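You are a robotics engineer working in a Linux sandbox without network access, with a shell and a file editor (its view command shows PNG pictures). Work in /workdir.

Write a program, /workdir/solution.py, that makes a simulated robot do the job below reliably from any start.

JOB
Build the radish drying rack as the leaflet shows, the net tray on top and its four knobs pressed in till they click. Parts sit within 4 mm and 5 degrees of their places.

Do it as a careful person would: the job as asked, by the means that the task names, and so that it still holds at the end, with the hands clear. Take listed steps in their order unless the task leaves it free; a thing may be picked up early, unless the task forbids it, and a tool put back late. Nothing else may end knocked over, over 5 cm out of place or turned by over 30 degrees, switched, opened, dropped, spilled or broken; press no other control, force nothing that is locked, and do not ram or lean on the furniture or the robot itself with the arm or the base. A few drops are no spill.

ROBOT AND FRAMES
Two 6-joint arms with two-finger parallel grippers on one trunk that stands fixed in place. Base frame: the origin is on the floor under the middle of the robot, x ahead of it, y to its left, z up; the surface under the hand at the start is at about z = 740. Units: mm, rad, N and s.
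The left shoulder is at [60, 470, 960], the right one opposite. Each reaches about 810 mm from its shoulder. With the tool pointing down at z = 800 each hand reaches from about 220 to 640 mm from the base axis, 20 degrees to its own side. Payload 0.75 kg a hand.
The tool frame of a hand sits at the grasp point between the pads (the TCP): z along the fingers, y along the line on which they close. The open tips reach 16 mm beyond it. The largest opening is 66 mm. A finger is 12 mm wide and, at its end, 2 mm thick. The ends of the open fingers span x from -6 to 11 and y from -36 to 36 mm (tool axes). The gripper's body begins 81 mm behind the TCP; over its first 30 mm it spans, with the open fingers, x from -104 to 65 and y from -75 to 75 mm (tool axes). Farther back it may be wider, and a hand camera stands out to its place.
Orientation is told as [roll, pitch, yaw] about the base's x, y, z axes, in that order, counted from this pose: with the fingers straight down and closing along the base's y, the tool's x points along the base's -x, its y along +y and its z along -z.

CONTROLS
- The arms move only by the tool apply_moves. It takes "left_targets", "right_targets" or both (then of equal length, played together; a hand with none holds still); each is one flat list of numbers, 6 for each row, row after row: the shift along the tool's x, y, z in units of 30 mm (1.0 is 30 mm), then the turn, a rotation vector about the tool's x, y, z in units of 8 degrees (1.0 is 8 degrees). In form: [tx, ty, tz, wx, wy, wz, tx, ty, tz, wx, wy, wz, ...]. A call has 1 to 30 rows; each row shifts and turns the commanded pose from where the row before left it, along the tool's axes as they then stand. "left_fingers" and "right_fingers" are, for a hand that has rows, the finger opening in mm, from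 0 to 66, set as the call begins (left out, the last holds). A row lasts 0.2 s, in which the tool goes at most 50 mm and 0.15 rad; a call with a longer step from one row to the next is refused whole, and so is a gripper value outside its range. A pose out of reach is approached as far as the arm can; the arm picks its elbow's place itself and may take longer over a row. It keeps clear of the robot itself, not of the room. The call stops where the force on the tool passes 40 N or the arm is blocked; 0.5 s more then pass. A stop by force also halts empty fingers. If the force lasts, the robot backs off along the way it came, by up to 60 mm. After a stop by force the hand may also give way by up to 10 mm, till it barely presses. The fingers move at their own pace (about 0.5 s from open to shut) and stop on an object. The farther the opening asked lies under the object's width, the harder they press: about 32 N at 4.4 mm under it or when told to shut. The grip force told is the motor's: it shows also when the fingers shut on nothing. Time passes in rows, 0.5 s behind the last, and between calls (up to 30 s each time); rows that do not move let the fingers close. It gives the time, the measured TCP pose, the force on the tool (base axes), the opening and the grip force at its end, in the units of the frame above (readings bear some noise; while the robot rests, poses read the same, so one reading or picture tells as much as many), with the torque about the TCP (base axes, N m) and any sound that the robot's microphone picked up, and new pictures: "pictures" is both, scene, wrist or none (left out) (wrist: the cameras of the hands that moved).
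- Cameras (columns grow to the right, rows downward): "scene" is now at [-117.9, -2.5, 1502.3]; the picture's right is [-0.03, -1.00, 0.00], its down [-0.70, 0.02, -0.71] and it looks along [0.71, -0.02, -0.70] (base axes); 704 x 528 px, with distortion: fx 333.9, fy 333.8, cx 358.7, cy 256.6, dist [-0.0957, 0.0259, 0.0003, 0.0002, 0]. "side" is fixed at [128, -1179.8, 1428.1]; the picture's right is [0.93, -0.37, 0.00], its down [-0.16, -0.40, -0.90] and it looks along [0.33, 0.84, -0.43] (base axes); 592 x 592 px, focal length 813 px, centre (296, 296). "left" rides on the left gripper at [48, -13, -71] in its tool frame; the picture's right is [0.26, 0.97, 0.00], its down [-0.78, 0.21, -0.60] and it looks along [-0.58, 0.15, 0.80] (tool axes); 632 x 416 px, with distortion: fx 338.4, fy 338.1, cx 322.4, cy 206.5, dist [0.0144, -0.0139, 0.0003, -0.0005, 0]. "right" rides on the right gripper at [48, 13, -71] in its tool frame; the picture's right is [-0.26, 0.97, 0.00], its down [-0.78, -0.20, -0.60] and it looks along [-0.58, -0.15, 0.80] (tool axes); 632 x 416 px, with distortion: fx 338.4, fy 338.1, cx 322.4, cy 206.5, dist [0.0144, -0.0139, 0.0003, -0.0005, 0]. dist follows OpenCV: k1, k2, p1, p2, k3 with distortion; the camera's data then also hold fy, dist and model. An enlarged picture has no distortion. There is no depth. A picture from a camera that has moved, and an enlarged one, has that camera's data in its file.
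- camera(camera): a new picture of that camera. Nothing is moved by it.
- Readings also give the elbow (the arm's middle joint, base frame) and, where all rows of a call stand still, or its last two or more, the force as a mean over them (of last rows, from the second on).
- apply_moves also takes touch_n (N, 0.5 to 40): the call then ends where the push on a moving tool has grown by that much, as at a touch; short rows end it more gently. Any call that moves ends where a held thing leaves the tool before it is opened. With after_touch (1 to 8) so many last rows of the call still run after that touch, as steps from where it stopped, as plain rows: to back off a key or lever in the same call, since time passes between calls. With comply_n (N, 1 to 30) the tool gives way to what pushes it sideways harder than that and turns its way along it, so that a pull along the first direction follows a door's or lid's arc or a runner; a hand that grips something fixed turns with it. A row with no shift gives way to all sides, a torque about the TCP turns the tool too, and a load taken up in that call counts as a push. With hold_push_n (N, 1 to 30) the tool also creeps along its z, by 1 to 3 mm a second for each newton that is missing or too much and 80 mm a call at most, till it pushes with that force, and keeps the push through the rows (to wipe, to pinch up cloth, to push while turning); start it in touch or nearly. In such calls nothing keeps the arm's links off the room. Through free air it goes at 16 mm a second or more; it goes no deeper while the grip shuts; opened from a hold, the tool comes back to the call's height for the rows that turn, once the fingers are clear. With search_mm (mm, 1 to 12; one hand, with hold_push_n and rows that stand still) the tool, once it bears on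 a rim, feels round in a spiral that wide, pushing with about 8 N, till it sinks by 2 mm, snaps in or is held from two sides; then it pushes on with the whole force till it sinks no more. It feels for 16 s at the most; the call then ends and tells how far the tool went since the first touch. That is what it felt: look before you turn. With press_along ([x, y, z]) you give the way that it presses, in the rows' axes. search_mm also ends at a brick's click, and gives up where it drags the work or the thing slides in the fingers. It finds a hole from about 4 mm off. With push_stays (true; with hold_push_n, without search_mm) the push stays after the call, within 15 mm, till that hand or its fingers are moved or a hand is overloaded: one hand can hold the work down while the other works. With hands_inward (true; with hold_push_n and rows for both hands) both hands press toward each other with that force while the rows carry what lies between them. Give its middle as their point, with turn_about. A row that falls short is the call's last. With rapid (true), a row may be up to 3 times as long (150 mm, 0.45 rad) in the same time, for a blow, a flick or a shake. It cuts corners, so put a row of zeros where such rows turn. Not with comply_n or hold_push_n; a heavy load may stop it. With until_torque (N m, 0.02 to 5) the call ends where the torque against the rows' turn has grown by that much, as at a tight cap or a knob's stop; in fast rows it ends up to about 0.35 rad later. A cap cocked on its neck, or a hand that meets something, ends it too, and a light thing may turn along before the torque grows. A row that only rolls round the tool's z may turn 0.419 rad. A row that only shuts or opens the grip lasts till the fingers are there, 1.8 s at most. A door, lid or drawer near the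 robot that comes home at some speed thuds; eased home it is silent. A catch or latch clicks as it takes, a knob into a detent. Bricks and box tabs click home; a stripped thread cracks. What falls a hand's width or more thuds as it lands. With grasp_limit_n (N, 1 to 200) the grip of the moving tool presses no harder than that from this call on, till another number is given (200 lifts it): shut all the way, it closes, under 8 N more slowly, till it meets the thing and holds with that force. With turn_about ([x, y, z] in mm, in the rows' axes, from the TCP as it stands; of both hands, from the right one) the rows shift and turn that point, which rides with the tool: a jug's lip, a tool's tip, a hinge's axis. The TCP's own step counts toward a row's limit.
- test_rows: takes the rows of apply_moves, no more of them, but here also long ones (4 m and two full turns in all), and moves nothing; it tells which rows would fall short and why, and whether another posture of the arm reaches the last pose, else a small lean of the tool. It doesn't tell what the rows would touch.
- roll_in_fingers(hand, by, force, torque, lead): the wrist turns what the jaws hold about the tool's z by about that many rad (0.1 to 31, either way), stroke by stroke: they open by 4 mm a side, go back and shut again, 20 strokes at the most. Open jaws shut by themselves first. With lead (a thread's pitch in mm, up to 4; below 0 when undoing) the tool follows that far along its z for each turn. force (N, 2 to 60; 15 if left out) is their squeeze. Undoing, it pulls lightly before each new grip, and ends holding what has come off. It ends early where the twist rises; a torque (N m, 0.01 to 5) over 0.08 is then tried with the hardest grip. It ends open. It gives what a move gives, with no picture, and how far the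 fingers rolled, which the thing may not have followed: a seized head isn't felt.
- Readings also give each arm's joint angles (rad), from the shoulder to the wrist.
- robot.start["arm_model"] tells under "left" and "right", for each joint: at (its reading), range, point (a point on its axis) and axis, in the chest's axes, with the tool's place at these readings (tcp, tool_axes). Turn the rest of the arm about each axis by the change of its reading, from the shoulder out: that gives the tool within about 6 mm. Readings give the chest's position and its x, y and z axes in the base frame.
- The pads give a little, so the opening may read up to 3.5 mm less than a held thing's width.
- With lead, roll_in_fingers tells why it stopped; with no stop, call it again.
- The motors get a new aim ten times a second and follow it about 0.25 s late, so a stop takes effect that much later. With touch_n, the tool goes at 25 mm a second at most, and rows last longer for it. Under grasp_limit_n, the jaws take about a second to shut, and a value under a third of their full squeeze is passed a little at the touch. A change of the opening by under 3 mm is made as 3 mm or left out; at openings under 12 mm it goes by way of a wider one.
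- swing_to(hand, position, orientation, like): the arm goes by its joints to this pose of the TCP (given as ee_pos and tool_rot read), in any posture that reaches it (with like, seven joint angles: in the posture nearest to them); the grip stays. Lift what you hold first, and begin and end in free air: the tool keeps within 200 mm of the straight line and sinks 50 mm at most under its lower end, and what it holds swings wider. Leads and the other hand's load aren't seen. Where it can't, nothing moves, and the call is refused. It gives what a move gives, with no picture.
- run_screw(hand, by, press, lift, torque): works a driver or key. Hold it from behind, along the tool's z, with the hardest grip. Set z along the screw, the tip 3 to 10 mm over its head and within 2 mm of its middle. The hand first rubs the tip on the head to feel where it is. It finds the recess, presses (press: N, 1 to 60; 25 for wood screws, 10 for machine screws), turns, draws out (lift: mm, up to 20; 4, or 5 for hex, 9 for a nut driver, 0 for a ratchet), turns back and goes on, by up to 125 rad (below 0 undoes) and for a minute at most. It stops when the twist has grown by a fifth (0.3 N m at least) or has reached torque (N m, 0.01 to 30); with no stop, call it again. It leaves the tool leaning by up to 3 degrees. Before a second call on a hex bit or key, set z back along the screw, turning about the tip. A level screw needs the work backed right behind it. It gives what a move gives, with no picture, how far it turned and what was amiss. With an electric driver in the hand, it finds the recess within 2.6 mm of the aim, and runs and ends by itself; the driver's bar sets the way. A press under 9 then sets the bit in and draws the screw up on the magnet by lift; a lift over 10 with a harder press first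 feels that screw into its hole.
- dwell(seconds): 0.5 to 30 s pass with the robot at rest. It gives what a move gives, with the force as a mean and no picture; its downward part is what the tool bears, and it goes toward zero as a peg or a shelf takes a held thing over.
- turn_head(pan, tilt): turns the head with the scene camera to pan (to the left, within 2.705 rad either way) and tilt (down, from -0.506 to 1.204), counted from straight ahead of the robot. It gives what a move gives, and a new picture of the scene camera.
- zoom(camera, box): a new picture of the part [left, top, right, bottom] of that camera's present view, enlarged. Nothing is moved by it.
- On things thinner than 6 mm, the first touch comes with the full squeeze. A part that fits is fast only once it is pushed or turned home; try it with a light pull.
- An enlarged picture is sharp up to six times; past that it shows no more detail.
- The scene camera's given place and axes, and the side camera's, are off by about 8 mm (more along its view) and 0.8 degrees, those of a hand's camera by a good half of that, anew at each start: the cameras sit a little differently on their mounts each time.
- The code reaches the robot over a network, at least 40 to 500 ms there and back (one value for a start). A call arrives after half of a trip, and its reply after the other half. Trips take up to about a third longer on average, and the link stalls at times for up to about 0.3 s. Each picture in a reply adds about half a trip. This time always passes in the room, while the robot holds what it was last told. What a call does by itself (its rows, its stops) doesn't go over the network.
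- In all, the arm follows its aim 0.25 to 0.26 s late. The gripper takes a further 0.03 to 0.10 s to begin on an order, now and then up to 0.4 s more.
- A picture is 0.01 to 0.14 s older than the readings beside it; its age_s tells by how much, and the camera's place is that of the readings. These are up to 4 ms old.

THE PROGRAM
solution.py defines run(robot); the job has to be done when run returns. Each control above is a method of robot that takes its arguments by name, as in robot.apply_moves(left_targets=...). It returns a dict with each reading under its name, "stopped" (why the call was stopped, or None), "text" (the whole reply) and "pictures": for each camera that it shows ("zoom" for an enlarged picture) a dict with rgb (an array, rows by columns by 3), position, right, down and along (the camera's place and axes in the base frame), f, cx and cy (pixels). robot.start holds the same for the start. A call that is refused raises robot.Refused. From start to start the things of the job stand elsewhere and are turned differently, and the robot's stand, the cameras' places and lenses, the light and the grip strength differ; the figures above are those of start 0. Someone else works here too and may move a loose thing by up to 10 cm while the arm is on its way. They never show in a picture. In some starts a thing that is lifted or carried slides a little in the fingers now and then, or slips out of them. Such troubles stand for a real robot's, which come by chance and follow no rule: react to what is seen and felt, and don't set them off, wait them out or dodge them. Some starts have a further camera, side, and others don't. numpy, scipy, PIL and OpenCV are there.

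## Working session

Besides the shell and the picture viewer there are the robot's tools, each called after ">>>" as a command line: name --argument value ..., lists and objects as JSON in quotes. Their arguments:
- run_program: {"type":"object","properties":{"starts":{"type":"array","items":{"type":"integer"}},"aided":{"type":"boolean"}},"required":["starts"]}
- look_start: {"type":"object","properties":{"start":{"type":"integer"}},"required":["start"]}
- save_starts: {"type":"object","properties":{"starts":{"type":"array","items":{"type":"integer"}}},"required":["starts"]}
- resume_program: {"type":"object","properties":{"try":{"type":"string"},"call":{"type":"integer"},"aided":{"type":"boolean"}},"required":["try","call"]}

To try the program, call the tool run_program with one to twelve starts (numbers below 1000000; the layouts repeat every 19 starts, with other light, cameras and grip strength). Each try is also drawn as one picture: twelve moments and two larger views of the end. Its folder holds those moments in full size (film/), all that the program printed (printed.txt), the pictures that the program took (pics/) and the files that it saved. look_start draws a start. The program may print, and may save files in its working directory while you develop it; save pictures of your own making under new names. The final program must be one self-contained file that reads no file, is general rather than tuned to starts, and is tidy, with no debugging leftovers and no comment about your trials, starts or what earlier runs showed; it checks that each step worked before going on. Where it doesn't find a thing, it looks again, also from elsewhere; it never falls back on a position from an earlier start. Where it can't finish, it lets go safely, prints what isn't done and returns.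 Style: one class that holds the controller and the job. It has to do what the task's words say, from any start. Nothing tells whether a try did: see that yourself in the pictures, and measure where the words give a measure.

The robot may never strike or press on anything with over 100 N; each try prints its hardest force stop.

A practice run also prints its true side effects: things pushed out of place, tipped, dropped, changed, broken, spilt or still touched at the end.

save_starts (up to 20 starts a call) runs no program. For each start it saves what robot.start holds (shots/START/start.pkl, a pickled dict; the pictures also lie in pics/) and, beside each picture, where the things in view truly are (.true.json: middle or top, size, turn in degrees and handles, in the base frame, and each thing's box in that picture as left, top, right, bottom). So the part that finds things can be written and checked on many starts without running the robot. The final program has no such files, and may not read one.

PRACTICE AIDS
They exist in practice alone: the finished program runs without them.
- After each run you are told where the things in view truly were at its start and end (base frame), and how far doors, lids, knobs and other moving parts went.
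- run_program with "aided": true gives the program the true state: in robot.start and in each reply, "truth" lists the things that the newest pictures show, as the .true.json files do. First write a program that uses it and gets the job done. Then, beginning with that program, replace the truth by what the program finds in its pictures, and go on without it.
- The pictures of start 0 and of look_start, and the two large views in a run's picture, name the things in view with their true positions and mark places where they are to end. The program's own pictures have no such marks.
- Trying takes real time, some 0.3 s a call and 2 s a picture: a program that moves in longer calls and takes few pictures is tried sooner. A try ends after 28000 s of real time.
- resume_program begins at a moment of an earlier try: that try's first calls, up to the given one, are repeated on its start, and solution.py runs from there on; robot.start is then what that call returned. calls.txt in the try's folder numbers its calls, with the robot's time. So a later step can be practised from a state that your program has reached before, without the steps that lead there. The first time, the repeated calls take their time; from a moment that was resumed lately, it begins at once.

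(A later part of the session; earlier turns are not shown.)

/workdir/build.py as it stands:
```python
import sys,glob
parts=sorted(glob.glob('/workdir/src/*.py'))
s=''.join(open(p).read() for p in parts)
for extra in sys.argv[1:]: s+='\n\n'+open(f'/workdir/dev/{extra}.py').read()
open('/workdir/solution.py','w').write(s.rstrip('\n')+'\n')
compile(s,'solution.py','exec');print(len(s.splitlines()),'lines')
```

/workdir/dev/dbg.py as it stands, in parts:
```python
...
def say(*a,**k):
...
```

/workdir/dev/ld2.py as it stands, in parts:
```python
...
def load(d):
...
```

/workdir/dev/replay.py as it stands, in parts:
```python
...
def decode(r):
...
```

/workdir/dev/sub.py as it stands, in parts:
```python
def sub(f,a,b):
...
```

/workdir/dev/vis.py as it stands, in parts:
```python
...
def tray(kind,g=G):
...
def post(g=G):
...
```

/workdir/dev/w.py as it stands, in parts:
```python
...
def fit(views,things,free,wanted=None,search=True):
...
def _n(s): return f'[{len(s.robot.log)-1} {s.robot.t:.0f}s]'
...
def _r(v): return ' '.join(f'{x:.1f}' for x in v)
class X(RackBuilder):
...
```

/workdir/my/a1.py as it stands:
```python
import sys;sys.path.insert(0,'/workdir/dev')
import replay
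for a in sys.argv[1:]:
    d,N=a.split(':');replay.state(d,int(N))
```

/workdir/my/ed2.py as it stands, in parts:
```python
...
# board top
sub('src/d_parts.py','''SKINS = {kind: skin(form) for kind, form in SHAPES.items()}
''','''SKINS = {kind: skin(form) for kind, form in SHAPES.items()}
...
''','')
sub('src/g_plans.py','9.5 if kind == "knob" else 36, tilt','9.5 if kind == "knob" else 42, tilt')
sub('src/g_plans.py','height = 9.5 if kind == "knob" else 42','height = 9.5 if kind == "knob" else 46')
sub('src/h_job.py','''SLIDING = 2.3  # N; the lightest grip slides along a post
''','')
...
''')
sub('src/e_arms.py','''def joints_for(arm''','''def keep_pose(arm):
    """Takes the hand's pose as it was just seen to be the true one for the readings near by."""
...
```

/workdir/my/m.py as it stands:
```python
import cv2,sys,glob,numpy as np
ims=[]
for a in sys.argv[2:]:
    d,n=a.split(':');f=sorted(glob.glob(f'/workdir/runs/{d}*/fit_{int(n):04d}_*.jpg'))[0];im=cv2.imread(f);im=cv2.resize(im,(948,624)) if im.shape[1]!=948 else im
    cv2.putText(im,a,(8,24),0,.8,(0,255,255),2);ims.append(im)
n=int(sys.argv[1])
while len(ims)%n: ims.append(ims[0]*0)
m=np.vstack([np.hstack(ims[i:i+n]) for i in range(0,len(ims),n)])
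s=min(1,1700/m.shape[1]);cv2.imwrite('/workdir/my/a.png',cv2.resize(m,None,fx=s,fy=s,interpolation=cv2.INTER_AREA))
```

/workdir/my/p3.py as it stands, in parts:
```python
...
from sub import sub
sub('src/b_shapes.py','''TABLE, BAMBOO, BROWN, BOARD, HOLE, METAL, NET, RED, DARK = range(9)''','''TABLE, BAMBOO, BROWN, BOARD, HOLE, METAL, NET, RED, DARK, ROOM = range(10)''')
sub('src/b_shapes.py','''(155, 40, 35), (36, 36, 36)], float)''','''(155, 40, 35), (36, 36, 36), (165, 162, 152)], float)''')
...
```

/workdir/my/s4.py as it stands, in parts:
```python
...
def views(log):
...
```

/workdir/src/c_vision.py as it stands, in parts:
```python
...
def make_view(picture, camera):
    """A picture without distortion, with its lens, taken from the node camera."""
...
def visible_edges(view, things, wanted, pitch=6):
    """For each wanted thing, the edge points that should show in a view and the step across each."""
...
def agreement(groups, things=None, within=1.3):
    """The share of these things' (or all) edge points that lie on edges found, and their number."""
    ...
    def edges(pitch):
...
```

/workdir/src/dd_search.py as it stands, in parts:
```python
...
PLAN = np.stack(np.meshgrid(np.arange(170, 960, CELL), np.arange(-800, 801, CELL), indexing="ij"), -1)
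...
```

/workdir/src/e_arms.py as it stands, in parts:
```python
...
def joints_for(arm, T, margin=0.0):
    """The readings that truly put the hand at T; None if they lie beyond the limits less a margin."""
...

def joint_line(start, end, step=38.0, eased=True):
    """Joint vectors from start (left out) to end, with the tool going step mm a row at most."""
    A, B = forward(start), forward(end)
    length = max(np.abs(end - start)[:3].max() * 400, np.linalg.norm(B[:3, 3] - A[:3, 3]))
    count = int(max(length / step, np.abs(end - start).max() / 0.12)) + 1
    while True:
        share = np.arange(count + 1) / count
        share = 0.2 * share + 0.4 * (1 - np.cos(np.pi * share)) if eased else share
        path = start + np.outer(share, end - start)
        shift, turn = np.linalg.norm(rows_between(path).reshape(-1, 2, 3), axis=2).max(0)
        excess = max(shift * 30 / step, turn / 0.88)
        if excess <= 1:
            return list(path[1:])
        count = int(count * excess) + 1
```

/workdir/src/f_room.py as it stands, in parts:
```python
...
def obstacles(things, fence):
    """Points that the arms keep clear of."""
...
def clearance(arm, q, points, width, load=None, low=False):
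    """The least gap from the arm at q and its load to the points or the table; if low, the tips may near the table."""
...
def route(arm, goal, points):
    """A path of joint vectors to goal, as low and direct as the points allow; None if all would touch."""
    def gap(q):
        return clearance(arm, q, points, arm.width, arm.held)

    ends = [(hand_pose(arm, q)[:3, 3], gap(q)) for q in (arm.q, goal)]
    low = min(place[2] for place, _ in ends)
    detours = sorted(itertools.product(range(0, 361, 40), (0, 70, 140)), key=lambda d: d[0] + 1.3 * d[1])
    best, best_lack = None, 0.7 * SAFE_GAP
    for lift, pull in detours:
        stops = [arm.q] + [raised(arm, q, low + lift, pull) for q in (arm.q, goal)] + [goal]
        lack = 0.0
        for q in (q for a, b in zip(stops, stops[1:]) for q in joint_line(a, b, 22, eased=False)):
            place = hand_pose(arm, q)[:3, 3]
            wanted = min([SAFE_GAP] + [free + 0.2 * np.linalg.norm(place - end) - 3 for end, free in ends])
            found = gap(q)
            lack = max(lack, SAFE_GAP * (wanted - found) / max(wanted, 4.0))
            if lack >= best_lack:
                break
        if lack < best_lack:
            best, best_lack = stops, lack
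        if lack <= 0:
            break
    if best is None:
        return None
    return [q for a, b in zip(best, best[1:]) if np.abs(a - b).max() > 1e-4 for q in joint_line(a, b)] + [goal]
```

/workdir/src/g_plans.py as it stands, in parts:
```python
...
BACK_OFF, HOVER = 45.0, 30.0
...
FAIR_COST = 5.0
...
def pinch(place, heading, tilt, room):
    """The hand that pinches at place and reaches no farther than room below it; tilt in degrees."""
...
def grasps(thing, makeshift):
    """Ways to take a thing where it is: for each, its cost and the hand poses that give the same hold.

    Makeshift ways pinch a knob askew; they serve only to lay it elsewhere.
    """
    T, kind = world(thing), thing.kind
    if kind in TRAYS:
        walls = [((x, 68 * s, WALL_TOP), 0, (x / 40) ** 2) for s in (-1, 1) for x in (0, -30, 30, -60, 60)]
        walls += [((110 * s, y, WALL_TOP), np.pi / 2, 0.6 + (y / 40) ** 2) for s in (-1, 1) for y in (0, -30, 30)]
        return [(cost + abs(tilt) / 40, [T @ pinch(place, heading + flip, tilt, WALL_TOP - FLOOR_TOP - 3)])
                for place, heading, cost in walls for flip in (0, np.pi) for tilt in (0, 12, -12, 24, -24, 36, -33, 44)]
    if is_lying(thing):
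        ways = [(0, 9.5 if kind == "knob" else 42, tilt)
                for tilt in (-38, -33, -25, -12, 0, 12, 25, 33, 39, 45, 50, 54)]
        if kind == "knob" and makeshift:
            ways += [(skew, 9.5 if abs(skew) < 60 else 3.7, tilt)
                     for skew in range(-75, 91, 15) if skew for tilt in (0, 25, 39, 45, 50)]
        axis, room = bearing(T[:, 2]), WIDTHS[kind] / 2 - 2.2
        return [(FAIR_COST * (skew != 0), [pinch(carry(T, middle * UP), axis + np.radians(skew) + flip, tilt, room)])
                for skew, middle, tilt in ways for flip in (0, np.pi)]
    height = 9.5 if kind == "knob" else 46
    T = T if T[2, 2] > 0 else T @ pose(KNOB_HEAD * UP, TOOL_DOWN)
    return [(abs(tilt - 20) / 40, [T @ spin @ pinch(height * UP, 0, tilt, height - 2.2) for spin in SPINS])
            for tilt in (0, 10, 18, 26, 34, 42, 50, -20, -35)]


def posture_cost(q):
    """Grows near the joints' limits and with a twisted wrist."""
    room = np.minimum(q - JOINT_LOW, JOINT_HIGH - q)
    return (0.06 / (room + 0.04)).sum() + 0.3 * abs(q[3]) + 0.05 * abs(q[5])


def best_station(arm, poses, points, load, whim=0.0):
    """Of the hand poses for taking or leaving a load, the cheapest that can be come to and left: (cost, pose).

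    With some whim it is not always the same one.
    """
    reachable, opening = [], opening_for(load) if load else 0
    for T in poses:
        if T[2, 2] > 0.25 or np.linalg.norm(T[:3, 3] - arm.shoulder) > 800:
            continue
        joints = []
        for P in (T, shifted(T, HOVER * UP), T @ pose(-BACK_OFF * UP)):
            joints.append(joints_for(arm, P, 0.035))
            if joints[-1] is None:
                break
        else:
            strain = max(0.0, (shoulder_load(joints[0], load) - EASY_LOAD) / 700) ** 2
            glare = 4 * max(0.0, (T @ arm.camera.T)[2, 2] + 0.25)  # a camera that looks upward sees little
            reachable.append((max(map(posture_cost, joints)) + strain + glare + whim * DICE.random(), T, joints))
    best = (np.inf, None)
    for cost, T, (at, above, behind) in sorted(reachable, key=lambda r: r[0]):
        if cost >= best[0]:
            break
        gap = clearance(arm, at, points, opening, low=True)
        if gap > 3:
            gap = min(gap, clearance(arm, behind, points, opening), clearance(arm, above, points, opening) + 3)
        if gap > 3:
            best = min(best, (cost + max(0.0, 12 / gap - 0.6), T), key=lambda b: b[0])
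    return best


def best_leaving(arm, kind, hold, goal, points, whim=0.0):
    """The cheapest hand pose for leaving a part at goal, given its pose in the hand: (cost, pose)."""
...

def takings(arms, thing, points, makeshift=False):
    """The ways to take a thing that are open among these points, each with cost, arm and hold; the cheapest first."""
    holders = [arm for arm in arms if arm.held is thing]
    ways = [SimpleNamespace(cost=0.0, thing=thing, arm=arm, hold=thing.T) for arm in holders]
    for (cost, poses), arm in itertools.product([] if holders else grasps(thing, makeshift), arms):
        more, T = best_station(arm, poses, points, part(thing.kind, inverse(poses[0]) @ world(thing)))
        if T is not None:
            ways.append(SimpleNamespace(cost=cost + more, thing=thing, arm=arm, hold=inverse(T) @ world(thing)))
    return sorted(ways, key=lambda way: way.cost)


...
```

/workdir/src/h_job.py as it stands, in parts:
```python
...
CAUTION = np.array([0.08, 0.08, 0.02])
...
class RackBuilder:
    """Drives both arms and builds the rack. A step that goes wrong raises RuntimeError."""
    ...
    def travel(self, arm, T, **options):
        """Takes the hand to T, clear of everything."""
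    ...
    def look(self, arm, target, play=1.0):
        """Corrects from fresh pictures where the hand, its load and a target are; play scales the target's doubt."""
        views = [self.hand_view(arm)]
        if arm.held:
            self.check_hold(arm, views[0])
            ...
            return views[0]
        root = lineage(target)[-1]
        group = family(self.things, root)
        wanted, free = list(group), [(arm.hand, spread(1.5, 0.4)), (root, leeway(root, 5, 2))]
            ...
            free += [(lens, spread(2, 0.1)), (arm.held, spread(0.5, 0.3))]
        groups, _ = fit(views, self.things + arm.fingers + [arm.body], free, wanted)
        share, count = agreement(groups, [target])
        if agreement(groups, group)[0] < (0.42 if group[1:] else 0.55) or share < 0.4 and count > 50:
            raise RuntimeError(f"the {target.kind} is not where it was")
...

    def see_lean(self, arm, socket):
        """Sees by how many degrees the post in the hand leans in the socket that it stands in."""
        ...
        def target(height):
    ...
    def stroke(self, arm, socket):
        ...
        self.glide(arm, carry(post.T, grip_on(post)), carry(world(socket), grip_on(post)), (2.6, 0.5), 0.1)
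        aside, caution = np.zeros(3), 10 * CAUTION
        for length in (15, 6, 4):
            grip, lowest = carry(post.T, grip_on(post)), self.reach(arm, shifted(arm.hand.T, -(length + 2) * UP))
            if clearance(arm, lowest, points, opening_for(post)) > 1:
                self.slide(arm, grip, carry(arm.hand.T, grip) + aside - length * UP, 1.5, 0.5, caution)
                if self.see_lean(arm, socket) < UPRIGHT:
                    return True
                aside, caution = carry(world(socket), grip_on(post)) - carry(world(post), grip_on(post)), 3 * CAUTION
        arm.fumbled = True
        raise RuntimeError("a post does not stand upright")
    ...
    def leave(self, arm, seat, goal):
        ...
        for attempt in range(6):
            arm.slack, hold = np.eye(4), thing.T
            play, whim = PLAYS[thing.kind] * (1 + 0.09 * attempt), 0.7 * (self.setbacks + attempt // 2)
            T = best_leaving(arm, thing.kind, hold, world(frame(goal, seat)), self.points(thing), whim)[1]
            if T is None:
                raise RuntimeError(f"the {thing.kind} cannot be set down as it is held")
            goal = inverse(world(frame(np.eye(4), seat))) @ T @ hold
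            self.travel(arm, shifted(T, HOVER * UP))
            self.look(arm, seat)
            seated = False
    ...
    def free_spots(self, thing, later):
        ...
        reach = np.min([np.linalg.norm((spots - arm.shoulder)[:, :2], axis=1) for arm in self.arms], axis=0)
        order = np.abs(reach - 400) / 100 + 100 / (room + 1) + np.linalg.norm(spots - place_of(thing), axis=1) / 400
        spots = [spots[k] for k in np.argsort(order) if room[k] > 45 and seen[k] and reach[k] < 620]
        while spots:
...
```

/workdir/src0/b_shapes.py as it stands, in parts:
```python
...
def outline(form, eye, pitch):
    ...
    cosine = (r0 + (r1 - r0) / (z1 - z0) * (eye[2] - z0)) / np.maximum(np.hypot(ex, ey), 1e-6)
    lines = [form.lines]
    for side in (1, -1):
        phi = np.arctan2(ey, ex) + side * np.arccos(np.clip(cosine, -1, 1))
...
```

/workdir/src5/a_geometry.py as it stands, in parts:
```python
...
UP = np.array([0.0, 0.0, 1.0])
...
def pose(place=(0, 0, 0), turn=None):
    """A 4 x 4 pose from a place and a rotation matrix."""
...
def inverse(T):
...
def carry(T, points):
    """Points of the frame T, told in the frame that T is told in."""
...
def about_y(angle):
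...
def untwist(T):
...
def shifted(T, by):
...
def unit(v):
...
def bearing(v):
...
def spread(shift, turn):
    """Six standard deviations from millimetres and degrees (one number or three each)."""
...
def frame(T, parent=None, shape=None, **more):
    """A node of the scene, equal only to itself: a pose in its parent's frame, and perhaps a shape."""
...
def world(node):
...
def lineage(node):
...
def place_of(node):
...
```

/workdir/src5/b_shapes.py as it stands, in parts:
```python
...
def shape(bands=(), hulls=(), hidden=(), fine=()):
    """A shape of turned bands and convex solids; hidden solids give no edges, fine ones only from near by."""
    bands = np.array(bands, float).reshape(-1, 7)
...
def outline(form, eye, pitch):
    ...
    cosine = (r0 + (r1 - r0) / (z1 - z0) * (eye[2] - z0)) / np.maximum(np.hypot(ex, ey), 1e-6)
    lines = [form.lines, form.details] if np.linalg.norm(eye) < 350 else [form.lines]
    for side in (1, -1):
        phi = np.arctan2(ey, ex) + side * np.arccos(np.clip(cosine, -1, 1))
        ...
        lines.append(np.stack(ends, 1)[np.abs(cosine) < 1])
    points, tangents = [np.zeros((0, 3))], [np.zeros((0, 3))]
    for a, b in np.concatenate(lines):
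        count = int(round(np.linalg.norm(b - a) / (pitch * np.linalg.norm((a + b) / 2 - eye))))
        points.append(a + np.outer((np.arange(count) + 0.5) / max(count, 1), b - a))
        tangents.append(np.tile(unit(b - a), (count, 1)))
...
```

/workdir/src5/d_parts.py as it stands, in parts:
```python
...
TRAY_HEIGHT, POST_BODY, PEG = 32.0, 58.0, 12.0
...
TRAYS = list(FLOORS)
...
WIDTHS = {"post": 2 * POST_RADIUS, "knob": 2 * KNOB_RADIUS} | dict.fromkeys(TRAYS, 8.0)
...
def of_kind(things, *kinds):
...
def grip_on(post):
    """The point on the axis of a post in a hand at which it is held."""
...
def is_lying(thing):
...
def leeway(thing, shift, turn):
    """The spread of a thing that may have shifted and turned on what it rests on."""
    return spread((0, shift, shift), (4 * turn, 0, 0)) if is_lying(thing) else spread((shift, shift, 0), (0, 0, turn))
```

```bash
cd /workdir; n=$(grep -n "does not stand upright" runs/072_start118/dbg.txt | head -1 | cut -d: -f1); sed -n "$((n-46)),$((n-24))p" runs/072_start118/dbg.txt | cut -c1-200; grep -h -A5 "MOVE post" runs/07[012]*/dbg.txt | grep grip | awk '{printf "%.1f\n", int($4*2)/2}' | sort -n | uniq -c | tr '\n' ';'; python my/m.py 3 072_start118:523 072_start118:546 072_start118:550 072_start118:552 072_start118:554 072_start118:601
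```

```text
[479 818s]   hold r 0.1 0.1 -0.0 0.1 -0.0 -0.1 a=0.79/128
[481 820s]     glide n=2 from -1.3 -0.5 5.8 to -1.0 -0.4 1.5 F 0.1 0.0 1.5
[483 824s]     LEAN 0.1 true t0 z891 sway 000000 went 1.4 0.9 -15.7 level 39 a=0.73 all=0.78
[483 824s]     STROKE True F 0.3 -0.2 2.9
[483 824s]   lower True -0.0 0.1 0.0 0.1 0.1 -0.0
[486 828s]   look r post rel 0.3 0.5 0.7 moved -0.4 0.1 0.0 a=0.79/108 all=0.86/328 
[486 828s]   left OK 109.9 67.9 32.0 tilt 0.4
[486 828s] MOVE post 675.5 -178.7 756.0 -> 404.8 -82.0 861.9 right cost 1.6 tilt-in-hand 34
[488 835s]   look r post rel 1.9 2.5 1.4 moved 0.6 1.6 0.0 a=0.99/96 all=0.91/133 
[488 835s]     square n=0 off -0.3 -0.0 0.3
[493 843s]     settle z=64.5 n=3 off 1.4 -0.3 -0.0 F 1.0 1.5 0.2
[494 845s]   grip 16.8
[498 850s]     lift n=4 1.2 -0.2 31.7 F 0.7 0.0 -1.6
[499 851s]   hold r -2.0 1.3 -1.2 1.4 -0.9 -0.8 a=0.83/129
[501 857s]   look r slatted tray rel 0.7 -0.1 2.0 moved 0.7 0.0 0.0 a=0.84/328 all=0.79/477  hold 1.3 -0.2 0.1 -0.8 -0.4 0.4 a=0.30/71
[502 859s]     settle z=140.0 n=1 off -0.3 0.1 0.1 F -1.2 -2.2 0.3
[503 860s]     square n=1 off 0.3 -0.1 0.0
[507 864s]     glide n=3 from 2.4 2.6 31.6 to -1.0 -0.1 16.4 F -2.2 -2.3 -0.7
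[508 864s]   look r slatted tray rel 0.1 -0.2 -0.1 moved 0.1 0.0 -0.0 a=0.82/262 all=0.78/420  hold 0.2 -0.0 -0.1 -0.1 -0.3 0.1 a=0.35/78
[511 868s]     glide n=3 from -1.2 0.4 16.2 to 1.6 0.7 15.0 F -1.5 -0.3 1.4
[511 868s]   lower False 1.3 -0.1 15.0 0.6 -0.7 -0.4
[514 870s]     lift n=3 0.1 -0.4 13.6 F 0.8 0.5 -1.5
[515 872s]   grip 16.2
      1 15.0;      1 16.5;     91 17.0;    150 17.5;
```

View /workdir/my/a.png

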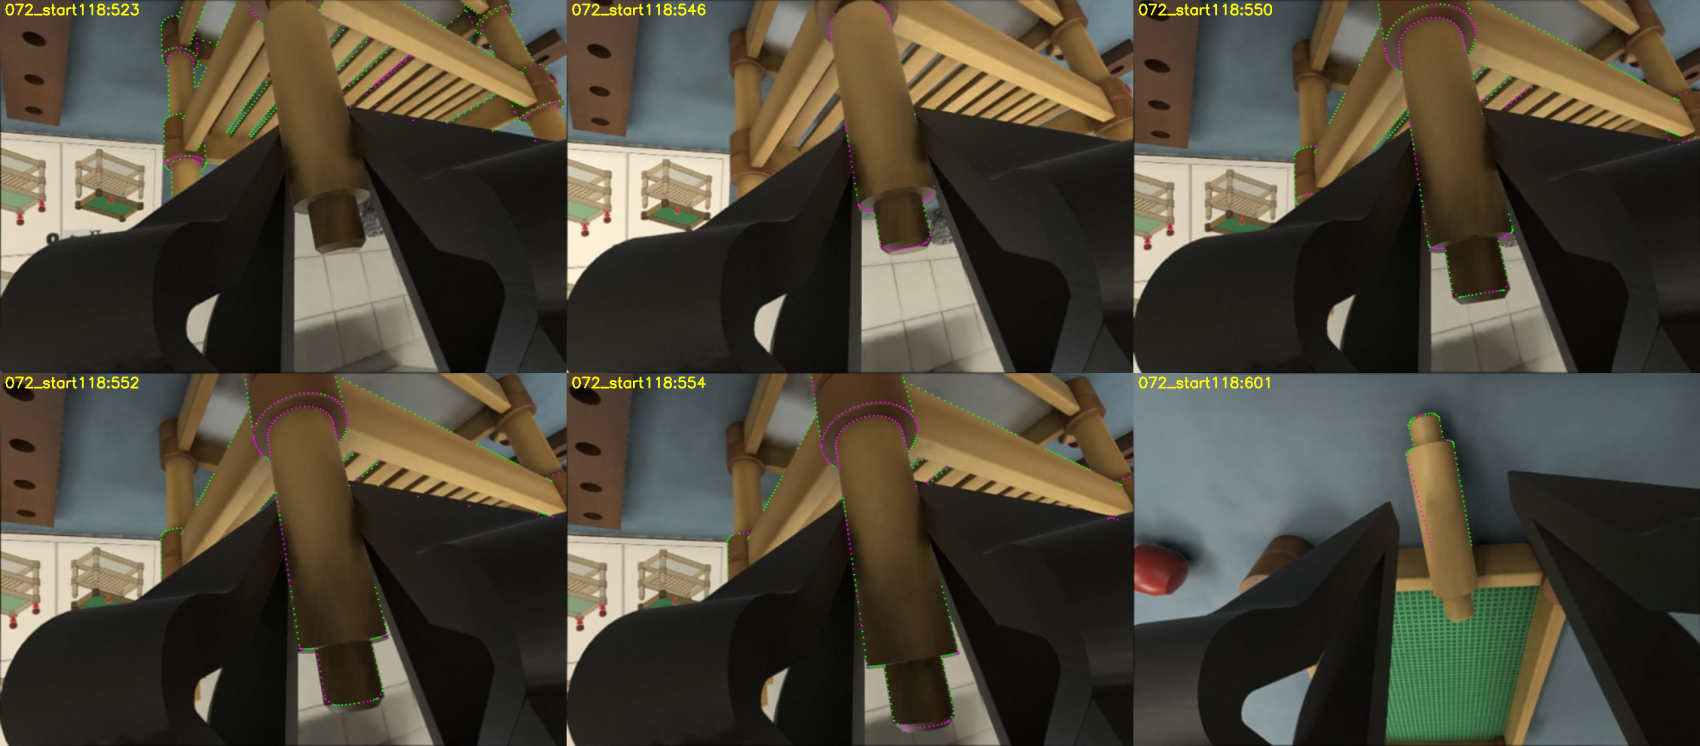

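```bash
cd /workdir; cat > my/a5.py <<'E'
import glob,re,collections,numpy as np
S=collections.defaultdict(list)
for f in sorted(glob.glob('runs/069*/dbg.txt')+glob.glob('runs/07*/dbg.txt')):
    cur=None
    for l in open(f):
        m=re.search(r'MOVE (\w+).* -> \S+ \S+ (\S+) .*tilt-in-hand (\d+)',l)
        if m:
            cur=None
            if m[1]=='post': cur=dict(f=f.split('/')[1],n=l.split()[0],z=float(m[2]),lean=[],fails=0,went=[]);S[int(m[3])].append(cur)
        if cur is None: continue
        m=re.search(r'LEAN (\S+) true (\S*).*went (\S+) (\S+) (\S+)',l)
        if m: cur['lean'].append(float(m[1]));cur['went'].append(np.hypot(float(m[3]),float(m[4])))
        if 'lower False' in l: cur['fails']+=1
for t,L in sorted(S.items()):
    L=[c for c in L if c['lean']]
    if not L: continue
    print(t,len(L),'first lean %.2f'%np.mean([c['lean'][0] for c in L]),'strokes',dict(collections.Counter(len(c['lean']) for c in L)),'fails',sum(c['fails'] for c in L),'went %.1f'%np.mean([c['went'][0] for c in L]),[(c['f'],c['lean'],np.round(c['went'],1).tolist()) for c in L if len(c['lean'])>2])
E
python my/a5.py; cat /tmp/a1.log /tmp/a2.log; ls runs/07*/state_*
```

```text
10 21 first lean 0.47 strokes {1: 20, 2: 1} fails 14 went 2.0 []
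18 196 first lean 0.44 strokes {1: 188, 2: 6, 3: 2} fails 46 went 1.7 [('072_start118', [1.1, 1.2, 0.8], [0.8, 1.8, 1.4]), ('072_start119', [1.3, 1.3, 0.9], [1.9, 2.1, 2.1])]
26 47 first lean 0.41 strokes {1: 43, 2: 4} fails 12 went 1.7 []
34 27 first lean 0.78 strokes {1: 22, 2: 3, 3: 2} fails 10 went 1.7 [('072_start117', [1.7, 1.3, 0.7], [2.1, 1.7, 1.0]), ('072_start118', [1.9, 1.1, 1.8], [2.2, 3.3, 3.8])]
35 1 first lean 1.20 strokes {2: 1} fails 0 went 0.6 []
42 14 first lean 0.36 strokes {1: 14} fails 7 went 1.8 []
51 1 first lean 0.20 strokes {1: 1} fails 1 went 3.7 []
runs/072_start121/state_489.pkl
runs/072_start121/state_718.pkl
runs/072_start45/state_95.pkl
```

```bash
cd /workdir; cat > my/a6.py <<'E'
import glob,re
for f in sorted(glob.glob('runs/069*/dbg.txt')+glob.glob('runs/07*/dbg.txt')):
    cur=None;out=[]
    for l in open(f):
        m=re.search(r'MOVE (\w+) (\S+) (\S+).* -> (\S+) (\S+) (\S+) .*tilt-in-hand (\d+)',l)
        if m:
            cur=None
            if m[1]=='post' and int(m[7])>=34 or m[1]=='knob' and float(m[6])>900: cur=[m[1],m[7],f'{float(m[4]):.0f},{float(m[5]):.0f}'];out.append(cur)
        m=re.search(r'look . \w+ tray.*all=(\S+)/(\d+)',l)
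        if m and cur: cur.append(int(m[2]))
    out=[c for c in out if c[3:] and min(c[3:])<110]
    if out: print(f.split('/')[1],*out)
E
python my/a6.py; ls runs/07*/state_*; pgrep -f a1.py
```

```text
069_start89 ['post', '42', '510,77', 157, 125, 94, 122, 157]
069_start96 ['post', '51', '508,65', 89, 54, 37, 36, 38]
069_start97 ['post', '42', '509,77', 0] ['post', '42', '509,77', 0] ['post', '42', '509,77', 0]
069_start98 ['post', '34', '625,92', 30, 11, 117] ['post', '42', '626,92', 8, 30, 138]
071_start106 ['knob', '52', '508,-236', 108, 117]
071_start107 ['post', '34', '593,-56', 102, 91] ['post', '42', '594,-55', 39, 78, 47, 44]
071_start114 ['post', '34', '536,-28', 63, 95] ['knob', '45', '512,188', 40, 48]
072_start116 ['post', '34', '542,56', 109, 148]
072_start117 ['post', '34', '627,95', 6, 46, 0] ['post', '35', '627,95', 6] ['post', '35', '627,95', 83, 124] ['post', '34', '627,95', 8] ['post', '34', '627,95', 10, 78] ['post', '42', '412,149', 65, 110]
072_start120 ['post', '34', '432,-172', 333, 317, 295, 286, 87, 135]
072_start89 ['post', '42', '506,79', 87, 115, 82, 102, 86, 99]
runs/071_start103/state_260.pkl
runs/072_start121/state_489.pkl
runs/072_start121/state_718.pkl
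runs/072_start45/state_95.pkl
15563
15565
```

```bash
cd /workdir; rm -rf src6; cp -r src src6; cat > /tmp/e.py <<'E'
import sys;sys.path.insert(0,'dev')
from sub import sub
# C: slats count less
sub('src/b_shapes.py','''    lines = [form.lines, form.details] if np.linalg.norm(eye) < 350 else [form.lines]
''','''    lines = [form.lines]
''')
sub('src/b_shapes.py','''    points, tangents = [np.zeros((0, 3))], [np.zeros((0, 3))]
    for a, b in np.concatenate(lines):
        count = int(round(np.linalg.norm(b - a) / (pitch * np.linalg.norm((a + b) / 2 - eye))))
''','''    spaced = [(line, pitch) for line in np.concatenate(lines)]
    spaced += [(line, 4 * pitch) for line in form.details if np.linalg.norm(eye) < 350]
    points, tangents = [np.zeros((0, 3))], [np.zeros((0, 3))]
    for (a, b), gap in spaced:
        count = int(round(np.linalg.norm(b - a) / (gap * np.linalg.norm((a + b) / 2 - eye))))
''')
sub('src/b_shapes.py','hidden solids give no edges, fine ones only from near by.','hidden solids give no edges, fine ones a few from near by.')
# A: soft margin, short pinches
sub('src/g_plans.py','''    return (0.06 / (room + 0.04)).sum() +''','''    return (0.06 / (room + 0.04) + 200 * (0.035 - room).clip(0)).sum() +''')
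sub('src/g_plans.py','joints_for(arm, P, 0.035)','joints_for(arm, P, 0.012)')
sub('src/g_plans.py','''    Makeshift ways pinch a knob askew; they serve only to lay it elsewhere.''','''    Makeshift ways pinch a knob askew or by one end; they serve only to lay it elsewhere.''')
sub('src/g_plans.py','''        ways = [(0, 9.5 if kind == "knob" else 42, tilt)
                for tilt in (-38, -33, -25, -12, 0, 12, 25, 33, 39, 45, 50, 54)]
        if kind == "knob" and makeshift:
            ways += [(skew, 9.5 if abs(skew) < 60 else 3.7, tilt)
                     for skew in range(-75, 91, 15) if skew for tilt in (0, 25, 39, 45, 50)]
        axis, room = bearing(T[:, 2]), WIDTHS[kind] / 2 - 2.2
        return [(FAIR_COST * (skew != 0), [pinch(carry(T, middle * UP), axis + np.radians(skew) + flip, tilt, room)])
                for skew, middle, tilt in ways for flip in (0, np.pi)]
''','''        ways = [(0, 0, 9.5 if kind == "knob" else 42, tilt)
                for tilt in (-38, -33, -25, -12, 0, 12, 25, 33, 39, 45, 50, 54)]
        if kind == "knob" and makeshift:
            ways += [(FAIR_COST, skew, 9.5 if abs(skew) < 60 else 3.7, tilt)
                     for skew in range(-75, 91, 15) if skew for tilt in (0, 25, 39, 45, 50)]
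            ways += [(FAIR_COST, 0, middle, tilt) for middle in (3, 15) for tilt in (39, 43, 47, 51)]
        axis, room = bearing(T[:, 2]), WIDTHS[kind] / 2 - 2.2
        return [(cost, [pinch(carry(T, middle * UP), axis + np.radians(skew) + flip, tilt, room)])
                for cost, skew, middle, tilt in ways for flip in (0, np.pi)]
''')
# D: vantage
sub('src/g_plans.py','''def takings(arms''','''def vantage(arm, T, points):
    """The hand pose above T from which the camera sees where the load is to go; drawn back for a slanting post."""
    above = shifted(T, HOVER * UP)
    camera = above @ arm.camera.T
    _, down, ahead = carry(inverse(camera), (T @ arm.held.T)[:3, 3])
    behind = shifted(above, 1.3 * min(0, down + 0.55 * ahead) * unit(camera[:3, 2] * (1, 1, 0)))
    q = joints_for(arm, behind) if arm.held.kind == "post" else None
    return above if q is None or clearance(arm, q, points, arm.width, arm.held) < 6 else behind


def takings(arms''')
sub('src/h_job.py','''            T = best_leaving(arm, thing.kind, hold, world(frame(goal, seat)), self.points(thing), whim)[1]
''','''            T = best_leaving(arm, thing.kind, hold, world(frame(goal, seat)), points, whim)[1]
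''')
sub('src/h_job.py','''            arm.slack, hold = np.eye(4), thing.T
''','''            arm.slack, hold, points = np.eye(4), thing.T, self.points(thing)
''')
sub('src/h_job.py','''            self.travel(arm, shifted(T, HOVER * UP))
            self.look(arm, seat)''','''            self.travel(arm, vantage(arm, T, points))
            self.look(arm, seat)''')
sub('src/h_job.py','''        groups, _ = fit(views, self.things + arm.fingers + [arm.body], free, wanted)
''','''        elif arm.held and sum(len(edges.points) for edges in visible_edges(views[0], scene, group)) < 25:
            return views[0]
        groups, _ = fit(views, scene, free, wanted)
''')
sub('src/h_job.py','''        root = lineage(target)[-1]
''','''        if target.kind == "post" and abs(world(target)[2, 2]) < 0.05:
            self.see_prop(arm, views[0], target)
        root, scene = lineage(target)[-1], self.things + arm.fingers + [arm.body]
''')
# E: propped posts, more strokes
sub('src/h_job.py','''    def see_lean(self''','''    def see_prop(self, arm, view, post):
        """Sees whether a post that seemed flat to the head lies with one end on something."""
        flat, middle, results = post.T, pose(POST_BODY / 2 * UP), []
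        ray = place_of(self.lens) - place_of(post)
        for pitch in np.radians((0, 11, -11, 22, -22)):
            post.T = shifted(flat, 35 * abs(pitch) * ray / ray[2]) @ middle @ pose(turn=about_y(pitch)) @ inverse(middle)
            groups, _ = fit([view], self.things + arm.fingers, [(post, leeway(post, 5, 2))], wanted=[post])
            results.append((agreement(groups)[0] - 0.1 * (pitch != 0), post.T))
        post.T = max(results, key=lambda result: result[0])[1]

    def see_lean(self''')
sub('src/d_parts.py','''    return spread((0, shift, shift), (4 * turn, 0, 0)) if is_lying(thing) else spread((shift, shift, 0), (0, 0, turn))
''','''    if not is_lying(thing):
        return spread((shift, shift, 0), (0, 0, turn))
    propped = abs(world(thing)[2, 2]) > 0.05
    return spread((0.6 * shift * propped, shift, shift), (4 * turn, 2 * turn * propped, 0))
''')
sub('src/h_job.py','''        aside, caution = np.zeros(3), 10 * CAUTION
        for length in (15, 6, 4):
''','''        aside = np.zeros(3)
        for length, care in ((15, 10), (6, 3), (3, 1), (1.5, 0.2), (1.5, 0.1), (1.5, 0.1)):
''')
sub('src/h_job.py','''aside - length * UP, 1.5, 0.5, caution)''','''aside - length * UP, 1.5, 0.5, care * CAUTION)''')
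sub('src/h_job.py','''                aside, caution = carry(world(socket), grip_on(post)) - carry(world(post), grip_on(post)), 3 * CAUTION
''','''                aside = carry(world(socket), grip_on(post)) - carry(world(post), grip_on(post))
''')
# B: gentler carrying, spots away from the table's edge
sub('src/f_room.py','''    return [q for a, b in zip(best, best[1:]) if np.abs(a - b).max() > 1e-4 for q in joint_line(a, b)] + [goal]
''','''    step = 22 if arm.held and arm.held.kind not in TRAYS else 38  # a round part that falls at speed rolls far
    return [q for a, b in zip(best, best[1:]) if np.abs(a - b).max() > 1e-4 for q in joint_line(a, b, step)] + [goal]
''')
sub('src/e_arms.py','def joint_line(start, end, step=38.0, eased=True):','def joint_line(start, end, step, eased=True):')
sub('src/h_job.py','''        order = np.abs(reach - 400) / 100 + 100 / (room + 1) + np.linalg.norm(spots - place_of(thing), axis=1) / 400
''','''        edge, way = KDTree(PLAN[~self.table]).query(spots[:, :2])[0], np.linalg.norm(spots - place_of(thing), axis=1)
        order = np.abs(reach - 400) / 100 + 100 / (room + 1) + 70 / edge + way / 400
''')
E
python /tmp/e.py; grep -n "joint_line(" src/*.py; awk 'length>120{print FILENAME": "FNR}' src/*.py; ls runs/07*/state_*; pgrep -f a1.py
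```

```text
src/e_arms.py:169:def joint_line(start, end, step, eased=True):
src/f_room.py:65:        for q in (q for a, b in zip(stops, stops[1:]) for q in joint_line(a, b, 22, eased=False)):
src/f_room.py:79:    return [q for a, b in zip(best, best[1:]) if np.abs(a - b).max() > 1e-4 for q in joint_line(a, b, step)] + [goal]
src/h_job.py:56:        aims = [q for a, b in zip([arm.aim] + aims, aims) for q in joint_line(a, b, 48, eased=False)]
src/h_job.py:165:                self.drive(arm, joint_line(arm.q, raised(arm, arm.q, place_of(arm.hand)[2] + 70, 0), 15))
src/h_job.py: 343
runs/071_start103/state_260.pkl
runs/072_start121/state_489.pkl
runs/072_start121/state_718.pkl
runs/072_start45/state_95.pkl
15563
15565
```

```bash
cd /workdir; cat > /tmp/e.py <<'E'
import sys;sys.path.insert(0,'dev')
from sub import sub
sub('src/h_job.py','''            post.T = shifted(flat, 35 * abs(pitch) * ray / ray[2]) @ middle @ pose(turn=about_y(pitch)) @ inverse(middle)
''','''            post.T = shifted(flat @ middle @ pose(turn=about_y(pitch)) @ inverse(middle), abs(pitch) * rise)
''')
sub('src/h_job.py','''        ray = place_of(self.lens) - place_of(post)
''','''        rise = 50 * unit(place_of(self.lens) - place_of(post))
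''')
E
python /tmp/e.py; ps aux | grep a1.py | head -3; top -bn1 | head -12
```

```text
agent    15729  0.0  0.0   4320  2652 ?        S    21:26   0:00 grep a1.py
top - 21:26:57 up 15:53,  0 users,  load average: 2.32, 1.62, 1.67
Tasks: 81 total, 3 running, 78 sleep, 0 d-sleep, 0 stopped, 0 zombie
%Cpu(s):100.0 us,  0.0 sy,  0.0 ni,  0.0 id,  0.0 wa,  0.0 hi,  0.0 si,  0.0 st 
MiB Mem :   3984.7 total,   2726.4 free,    891.4 used,    630.5 buff/cache     
MiB Swap:      0.0 total,      0.0 free,      0.0 used.   3093.4 avail Mem 

  PID USER      PR  NI    VIRT    RES    SHR S  %CPU  %MEM     TIME+ COMMAND
15563 agent     20   0  731092 351224  61736 R  99.3   8.6   3:29.40 python3.13
15565 agent     20   0  650628 270180  61452 R  94.3   6.6   3:30.45 python3.13
  430 root      20   0   42028  24948   5556 S   5.0   0.6   5:42.82 python3.13
    1 root      10 -10   69192  15524   9888 S   0.0   0.4   3:54.47 process_a+
    2 root      20   0       0      0      0 S   0.0   0.0   0:00.02 kthreadd
```

```bash
cd /workdir; cat > my/a7.py <<'E'
import sys;sys.path.insert(0,'/workdir/dev')
from lib import *
import replay
for a in sys.argv[1:]:
    d,N=a.split(':');N=int(N);st=pickle.load(open(f'/workdir/runs/{d}/state_{N}.pkl','rb'))
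    r=replay.decode(pickle.load(open(f'/workdir/runs/{d}/log.pkl','rb'))[N][2]);name=list(r['pictures'])[0]
    arm=[x for x in st['arms'] if x.name==name][0];view=make_view(r['pictures'][name],arm.camera)
    t=of_kind(st['things'],'slatted tray')[0];T=t.T
    g,_=fit([view],st['things']+arm.fingers+[arm.body],[(arm.hand,spread(1.5,.4)),(t,leeway(t,5,2))],[t])
    print(a,agreement(g),untwist(inverse(T)@t.T))
E
sleep 420; ls runs/07*/state_*; pgrep -f a1.py
```

```text
runs/070_start102/state_277.pkl
runs/071_start103/state_260.pkl
runs/071_start107/state_284.pkl
runs/072_start115/state_393.pkl
runs/072_start115/state_460.pkl
runs/072_start121/state_489.pkl
runs/072_start121/state_718.pkl
runs/072_start45/state_95.pkl
```

```bash
cd /workdir; L="070_start102:277 071_start103:260 071_start107:284 072_start115:393 072_start115:460"; SRC=/workdir/src6 python my/a7.py $L; python my/a7.py $L; cat > my/a8.py <<'E'
# layout 7: the far knob, under different stands and wrist errors
import sys;sys.path.insert(0,'/workdir/dev')
from lib import *
for f in ('072_start121/state_489','072_start121/state_718'):
  st=pickle.load(open(f'/workdir/runs/{f}.pkl','rb'))
  things,arms=st['things'],st['arms']
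  k=min(of_kind(things,'knob'),key=lambda t:np.linalg.norm(place_of(t)-(668,-110,750)))
  pts=obstacles([t for t in things if t is not k],st['fence'])
  rng=np.random.default_rng(0);arm=arms[1];arm.slack=np.eye(4);out=[];e0=arm.errors.copy()
  for n in range(12):
    arm.errors=e0.copy()
    if n: arm.errors[3:6]=rng.normal(0,0.04,3);arm.errors[6:8]+=rng.normal(0,7,2)
    w=takings([arm],k,pts,True)
    out.append(f'{w[0].cost:.1f}/{len(w)}' if w else '-')
  print(f,*out)
E
SRC=/workdir/src6 python my/a8.py; python my/a8.py
```

```text
070_start102:277 (np.float64(0.31546707503828486), 653) [-0.   -0.01  0.   -0.    0.    0.  ]
071_start103:260 (np.float64(0.3359497645211931), 637) [ 0.01  0.    0.   -0.    0.   -0.  ]
071_start107:284 (np.float64(0.4146341463414634), 533) [-0.06 -0.   -0.   -0.   -0.   -0.  ]
072_start115:393 (np.float64(0.5227963525835866), 658) [-0.02 -0.08 -0.    0.   -0.    0.  ]
072_start115:460 (np.float64(0.4428794992175274), 639) [-0.02  0.02  0.   -0.   -0.   -0.  ]
070_start102:277 (np.float64(0.32550335570469796), 298) [-0.02  0.01 -0.   -0.    0.   -0.  ]
071_start103:260 (np.float64(0.1939799331103679), 299) [-0.03  0.    0.   -0.   -0.    0.  ]
071_start107:284 (np.float64(0.23170731707317074), 246) [ 0.31 -0.    0.    0.    0.   -0.  ]
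072_start115:393 (np.float64(0.6991404011461319), 349) [-0.01  0.07 -0.    0.    0.   -0.  ]
072_start115:460 (np.float64(0.570446735395189), 291) [-0.04  0.09 -0.   -0.   -0.   -0.  ]
072_start121/state_489 - - - - - - - - - - 7.4/1 -
072_start121/state_718 - - - - 3.4/1 3.5/1 - - 3.2/1 3.5/1 3.1/1 -
072_start121/state_489 - - - - - - - - 9.8/1 - 7.4/1 -
072_start121/state_718 8.4/2 8.5/2 13.4/1 9.6/1 3.4/5 3.5/3 8.5/2 4.0/4 3.2/6 3.5/3 3.1/5 8.4/2
```

```bash
cd /workdir; sed -i 's/(0.42 if group\[1:\] else 0.55)/(0.42 if group[1:] else 0.5)/' src/h_job.py; export OMP_NUM_THREADS=1; (python my/r1.py 0 1 2 3 4 5 6 7 8 9 > /tmp/r_a.txt 2>&1 &); python my/r1.py 10 11 12 13 14 15 16 17 18 > /tmp/r_b.txt 2>&1; sleep 45; cat /tmp/r_a.txt /tmp/r_b.txt | grep -v "is built" | sed 's/cal. cal. //' | cut -c1-250
```

```text
0 66s 2118 d562,88,165>520,85,75:l k@370,240:L2.2 p:L1.2 p:L0.8 p:R1.3 p:R0.9 s:L0.9 p:L1.1 p:L0.9 p:R1.7 p:R2.1 n:R4.0(11.0>13.5) k:L3.1 k:L2.7 k:R2.8 k:L3.1
1 44s 2164 d594,-52,73>560,-80,105:r k@450,380:L10.0(13.4>10.9) p:L1.8 p:L1.0 p:R1.4 p:R0.8 s:L6.3(13.4>14.2) p:L2.3 p:L1.4 p:R1.8 p:R1.3 n:R1.8 k:L2.8 k:L3.4 k:R3.5 k:R3.0
2 30s 2285 d479,-39,95>440,-35,90:r k@310,140:L1.0 k@430,-600:R1.1 p:L1.0 p:L1.0 p:R0.9 p:R0.9 s:L1.7 p:L1.2 p:L2.2(13.4>8.8) p:R1.2 p:R0.9 n:R1.1 k:L2.7 k:L2.7 k:R2.6 k:L5.7
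3 43s 2225 d467,98,5>480,70,165:l k@390,-240:R2.8 p:L1.5 p:L0.9 p:R1.7 p:R0.9 s:L0.9 p:L1.8 p:L0.7 p:R1.7 p:R1.0 n:R2.7 k:L3.3 k:L2.8 k:R2.9 k:R3.2
4 86s 2209 d514,-13,163>460,25,90:l k@430,360:L1.9 k@410,460:L8.1 p:L0.9 p:L0.8 p:R0.9 p:R0.9 s:L1.0 p:L0.8 p:L0.8 p:R1.0 p:R1.5 n:R1.8 k:L2.8 k:L2.6 k:R2.7 k:R4.4
5 61s 2236 d561,33,42>500,25,90:r k@430,320:L2.7 k@330,160:L1.0 p:L1.0 p:L0.9 p:R1.3 p:R0.8 s:L1.2 p:L0.9 p:L0.8 p:R1.2 p:R0.8 n:R2.0 k:L2.8 k:L3.0 k:R3.1 k:L4.8
6 37s 2139 d557,28,2>560,-35,105:r k@430,-620:R0.8 p:L1.7 p:L0.9 p:R2.7 p:R0.8 s:L4.1(8.6>13.8) p:L1.7 p:L1.0 p:R2.4 p:R1.7 n:R2.4 k:L3.7 k:L2.7 k:R3.1 k:R2.7
7 48s 2252 d507,34,107>480,25,90:l k@450,-520:R1.4 p:L1.0 p:L0.8 p:R1.2 k@470,-440:R11.9(13.3>11.1) p:R0.9 s:L1.3 p:L0.8 p:L0.7 p:R1.1 p:R1.0 n:R1.8 k:L3.3 k:R3.1 k:R2.7 k:R2.7
8 67s 2118 d495,62,143>440,70,90:l k@430,620:L1.0 p:L0.9 p:L0.9 p:R1.0 p:R0.9 s:L0.9 p:L0.8 p:L0.8 p:R1.1 p:R1.6 n:R2.6 k:L2.8 k:L2.6 k:R2.9 k:R2.7
10 83s 2235 d458,-82,88>480,-50,105:r k@390,260:L0.8 k@350,-180:R1.0 p:L0.9 p:L0.9 p:R1.1 p:R0.9 s:L1.9(11.8>13.4) p:L0.9 p:L1.1 p:R1.0 p:R0.8 n:R1.4 k:L2.8 k:L3.2 k:R3.0 k:R2.9
11 54s 2038 d524,-103,100>480,-125,90:r p:R1.4 p:L0.9 p:R1.0 p:R1.0 s:L4.1(12.6>13.9) p:L1.9 p:L1.1 p:R0.8 p:R0.8 n:R0.8 k:L2.9 k:L3.6 k:R3.3 k:R3.0
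12 33s 2153 d546,69,21>500,25,75:l k@350,120:L1.3 p:L1.3 p:L0.8 p:R1.0 p:R0.9 s:L1.4 p:L1.7 p:L0.8 p:R1.0 p:R1.0 n:R2.1 k:L2.9 k:L2.6 k:R3.2 k:L3.7
13 48s 2103 d575,182,71>520,220,90:l k@350,180:L1.0 p:L1.0 p:L1.0 p:L1.3 p:L1.1 s:L0.8 p:L0.9 p:L0.9 p:L1.8 p:R2.6 n:L11.4(14.8>9.2) k:L3.9 k:L2.8 k:L3.6 k:R2.9
14 55s 2375 d580,63,19>500,55,165:l k@310,160:L1.7 k@430,620:L2.0 k@450,540:L4.6 p:L1.9 p:L0.9 p:R2.5(10.8>13.4) p:R0.9 s:L1.2 p:L2.7 p:L0.8 p:R2.3 p:R1.0 n:R3.1(9.2>13.6) k:L2.9 k:L3.9 k:R2.9 k:L2.8
15 109s 2281 k@350,200:L1.6 k@450,480:L0.8 k@330,-160:R1.4 d562,-121,1>480,-80,105:r p:L1.3 p:L1.4 p:R1.0 p:R0.9 s:L2.8(12.1>13.6) p:L1.3 p:L1.5 p:R1.0 p:R0.8 n:R0.9 k:L2.8 k:L2.8 k:R3.1 k:R3.1
16 49s 2345 d516,180,175>460,115,60:l k@330,180:L1.5 k@370,240:L3.4 k@350,740:L1.6 p:L1.1 p:L0.9 p:R1.0 p:R1.0 s:L0.8 p:L1.2 p:L0.8 p:R1.2 p:R1.0 n:R4.0(10.4>13.7) k:L3.5 k:L4.4 k:L3.3 k:L2.8
17 36s 2040 d532,-29,81>460,-35,90:r k@390,240:L0.9 p:L1.0 p:L0.9 p:R0.8 p:R1.0 s:L2.0 p:L1.4 p:L1.1 p:R1.0 p:R1.0 n:R1.2 k:L2.7 k:L3.0 k:R2.7 k:R4.1
18 49s 2359 p:L1.3 p:L0.8 p:R1.5 p:R0.8 k@430,-620:R1.5 s:L2.3 p:L1.2 p:L0.8 k@450,380:L8.2 k@450,540:L9.7 p:R1.6 p:R1.3 n:R1.3 k:L2.9 k:L2.8 k:R2.9 k:L6.2
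```

```bash
cd /workdir; tail -2 /tmp/r_a.txt | cut -c1-250; cat /tmp/r_a.txt /tmp/r_b.txt | grep -c "is built"; cat >> dev/w.py <<'E'
def _see_prop(s,arm,view,post):
    p=place_of(post);RackBuilder.see_prop(s,arm,view,post)
    say(_n(s),'    prop',f'pitch {np.degrees(np.arcsin(post.T[2,2])):.0f}',_r(place_of(post)-p))
X.see_prop=_see_prop
E
python build.py dbg w
```

```text
The rack is built and its four knobs have clicked.
9 82s 2235 cal7 cal7 d574,97,123>520,40,90:l k@350,100:L1.7 p:L1.0 p:L0.8 p:R1.4 p:R0.8 s:L1.5(12.5>13.3) p:L1.0 p:L0.8 p:R2.1 p:R1.3 n:R2.5 k:L3.1 k:L2.8 k:R3.0 k:L2.9
19
2257 lines
```

>>> resume_program --try "072_start118" --call 584 --aided true

```text
start 118: the program ran to its end; ended at 1794 s after 395 calls; force stops 0; side effects: none; picture: runs/073_start118/film.png
truly, at the start (base frame, mm): drip tray middle [512.0, -11.0, 756.0], turned 163.0 degrees; slatted tray middle [552.0, 510.0, 756.0], turned 90.0 degrees; net tray middle [522.0, -398.0, 756.0], turned 90.0 degrees; bamboo post middle [498.0, 272.0, 785.0], turned -92.0 degrees; bamboo post middle [528.0, -178.0, 785.0], turned -95.0 degrees; bamboo post middle [546.0, 270.0, 785.0], turned -92.0 degrees; bamboo post middle [576.0, -182.0, 785.0], turned -95.0 degrees; bamboo post middle [594.0, 268.0, 785.0], turned -92.0 degrees; bamboo post middle [624.0, -186.0, 785.0], turned -95.0 degrees; bamboo post middle [642.0, 267.0, 785.0], turned -92.0 degrees; bamboo post middle [672.0, -190.0, 785.0], turned -95.0 degrees; corner knob middle [414.0, 180.0, 752.0], turned -51.0 degrees; corner knob middle [383.0, -283.0, 752.0], turned 149.0 degrees; corner knob middle [658.0, 146.0, 752.0], turned -154.0 degrees; corner knob middle [334.0, -58.0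, 752.0], turned -57.0 degrees; peg board middle [552.0, -180.0, 748.0], turned -95.0 degrees
truly, at the end (base frame, mm): drip tray middle [469.0, 22.0, 756.0], turned 91.0 degrees; slatted tray middle [470.0, 22.0, 846.0], turned 91.0 degrees; net tray middle [470.0, 22.0, 936.0], turned 91.0 degrees; bamboo post middle [536.0, 134.0, 801.0], turned -149.0 degrees; bamboo post middle [540.0, -86.0, 801.0], turned -89.0 degrees; bamboo post middle [400.0, 131.0, 801.0], turned -122.0 degrees; bamboo post middle [404.0, -89.0, 801.0], turned -58.0 degrees; bamboo post middle [537.0, 133.0, 891.0], turned -85.0 degrees; bamboo post middle [540.0, -87.0, 891.0], turned -89.0 degrees; bamboo post middle [401.0, 131.0, 891.0], turned -119.0 degrees; bamboo post middle [404.0, -89.0, 891.0], turned -1.0 degrees; corner knob middle [401.0, 131.0, 957.0], turned -168.0 degrees; corner knob middle [540.0, -87.0, 957.0], turned -89.0 degrees; corner knob middle [537.0, 133.0, 957.0], turned 99.0 degrees; corner knob middle [404.0, -89.0, 957.0], turned 149.0 degrees
The rack is built and its four knobs have clicked.
396 calls 1794s cpu 88 | 78:the post is not where it was
```

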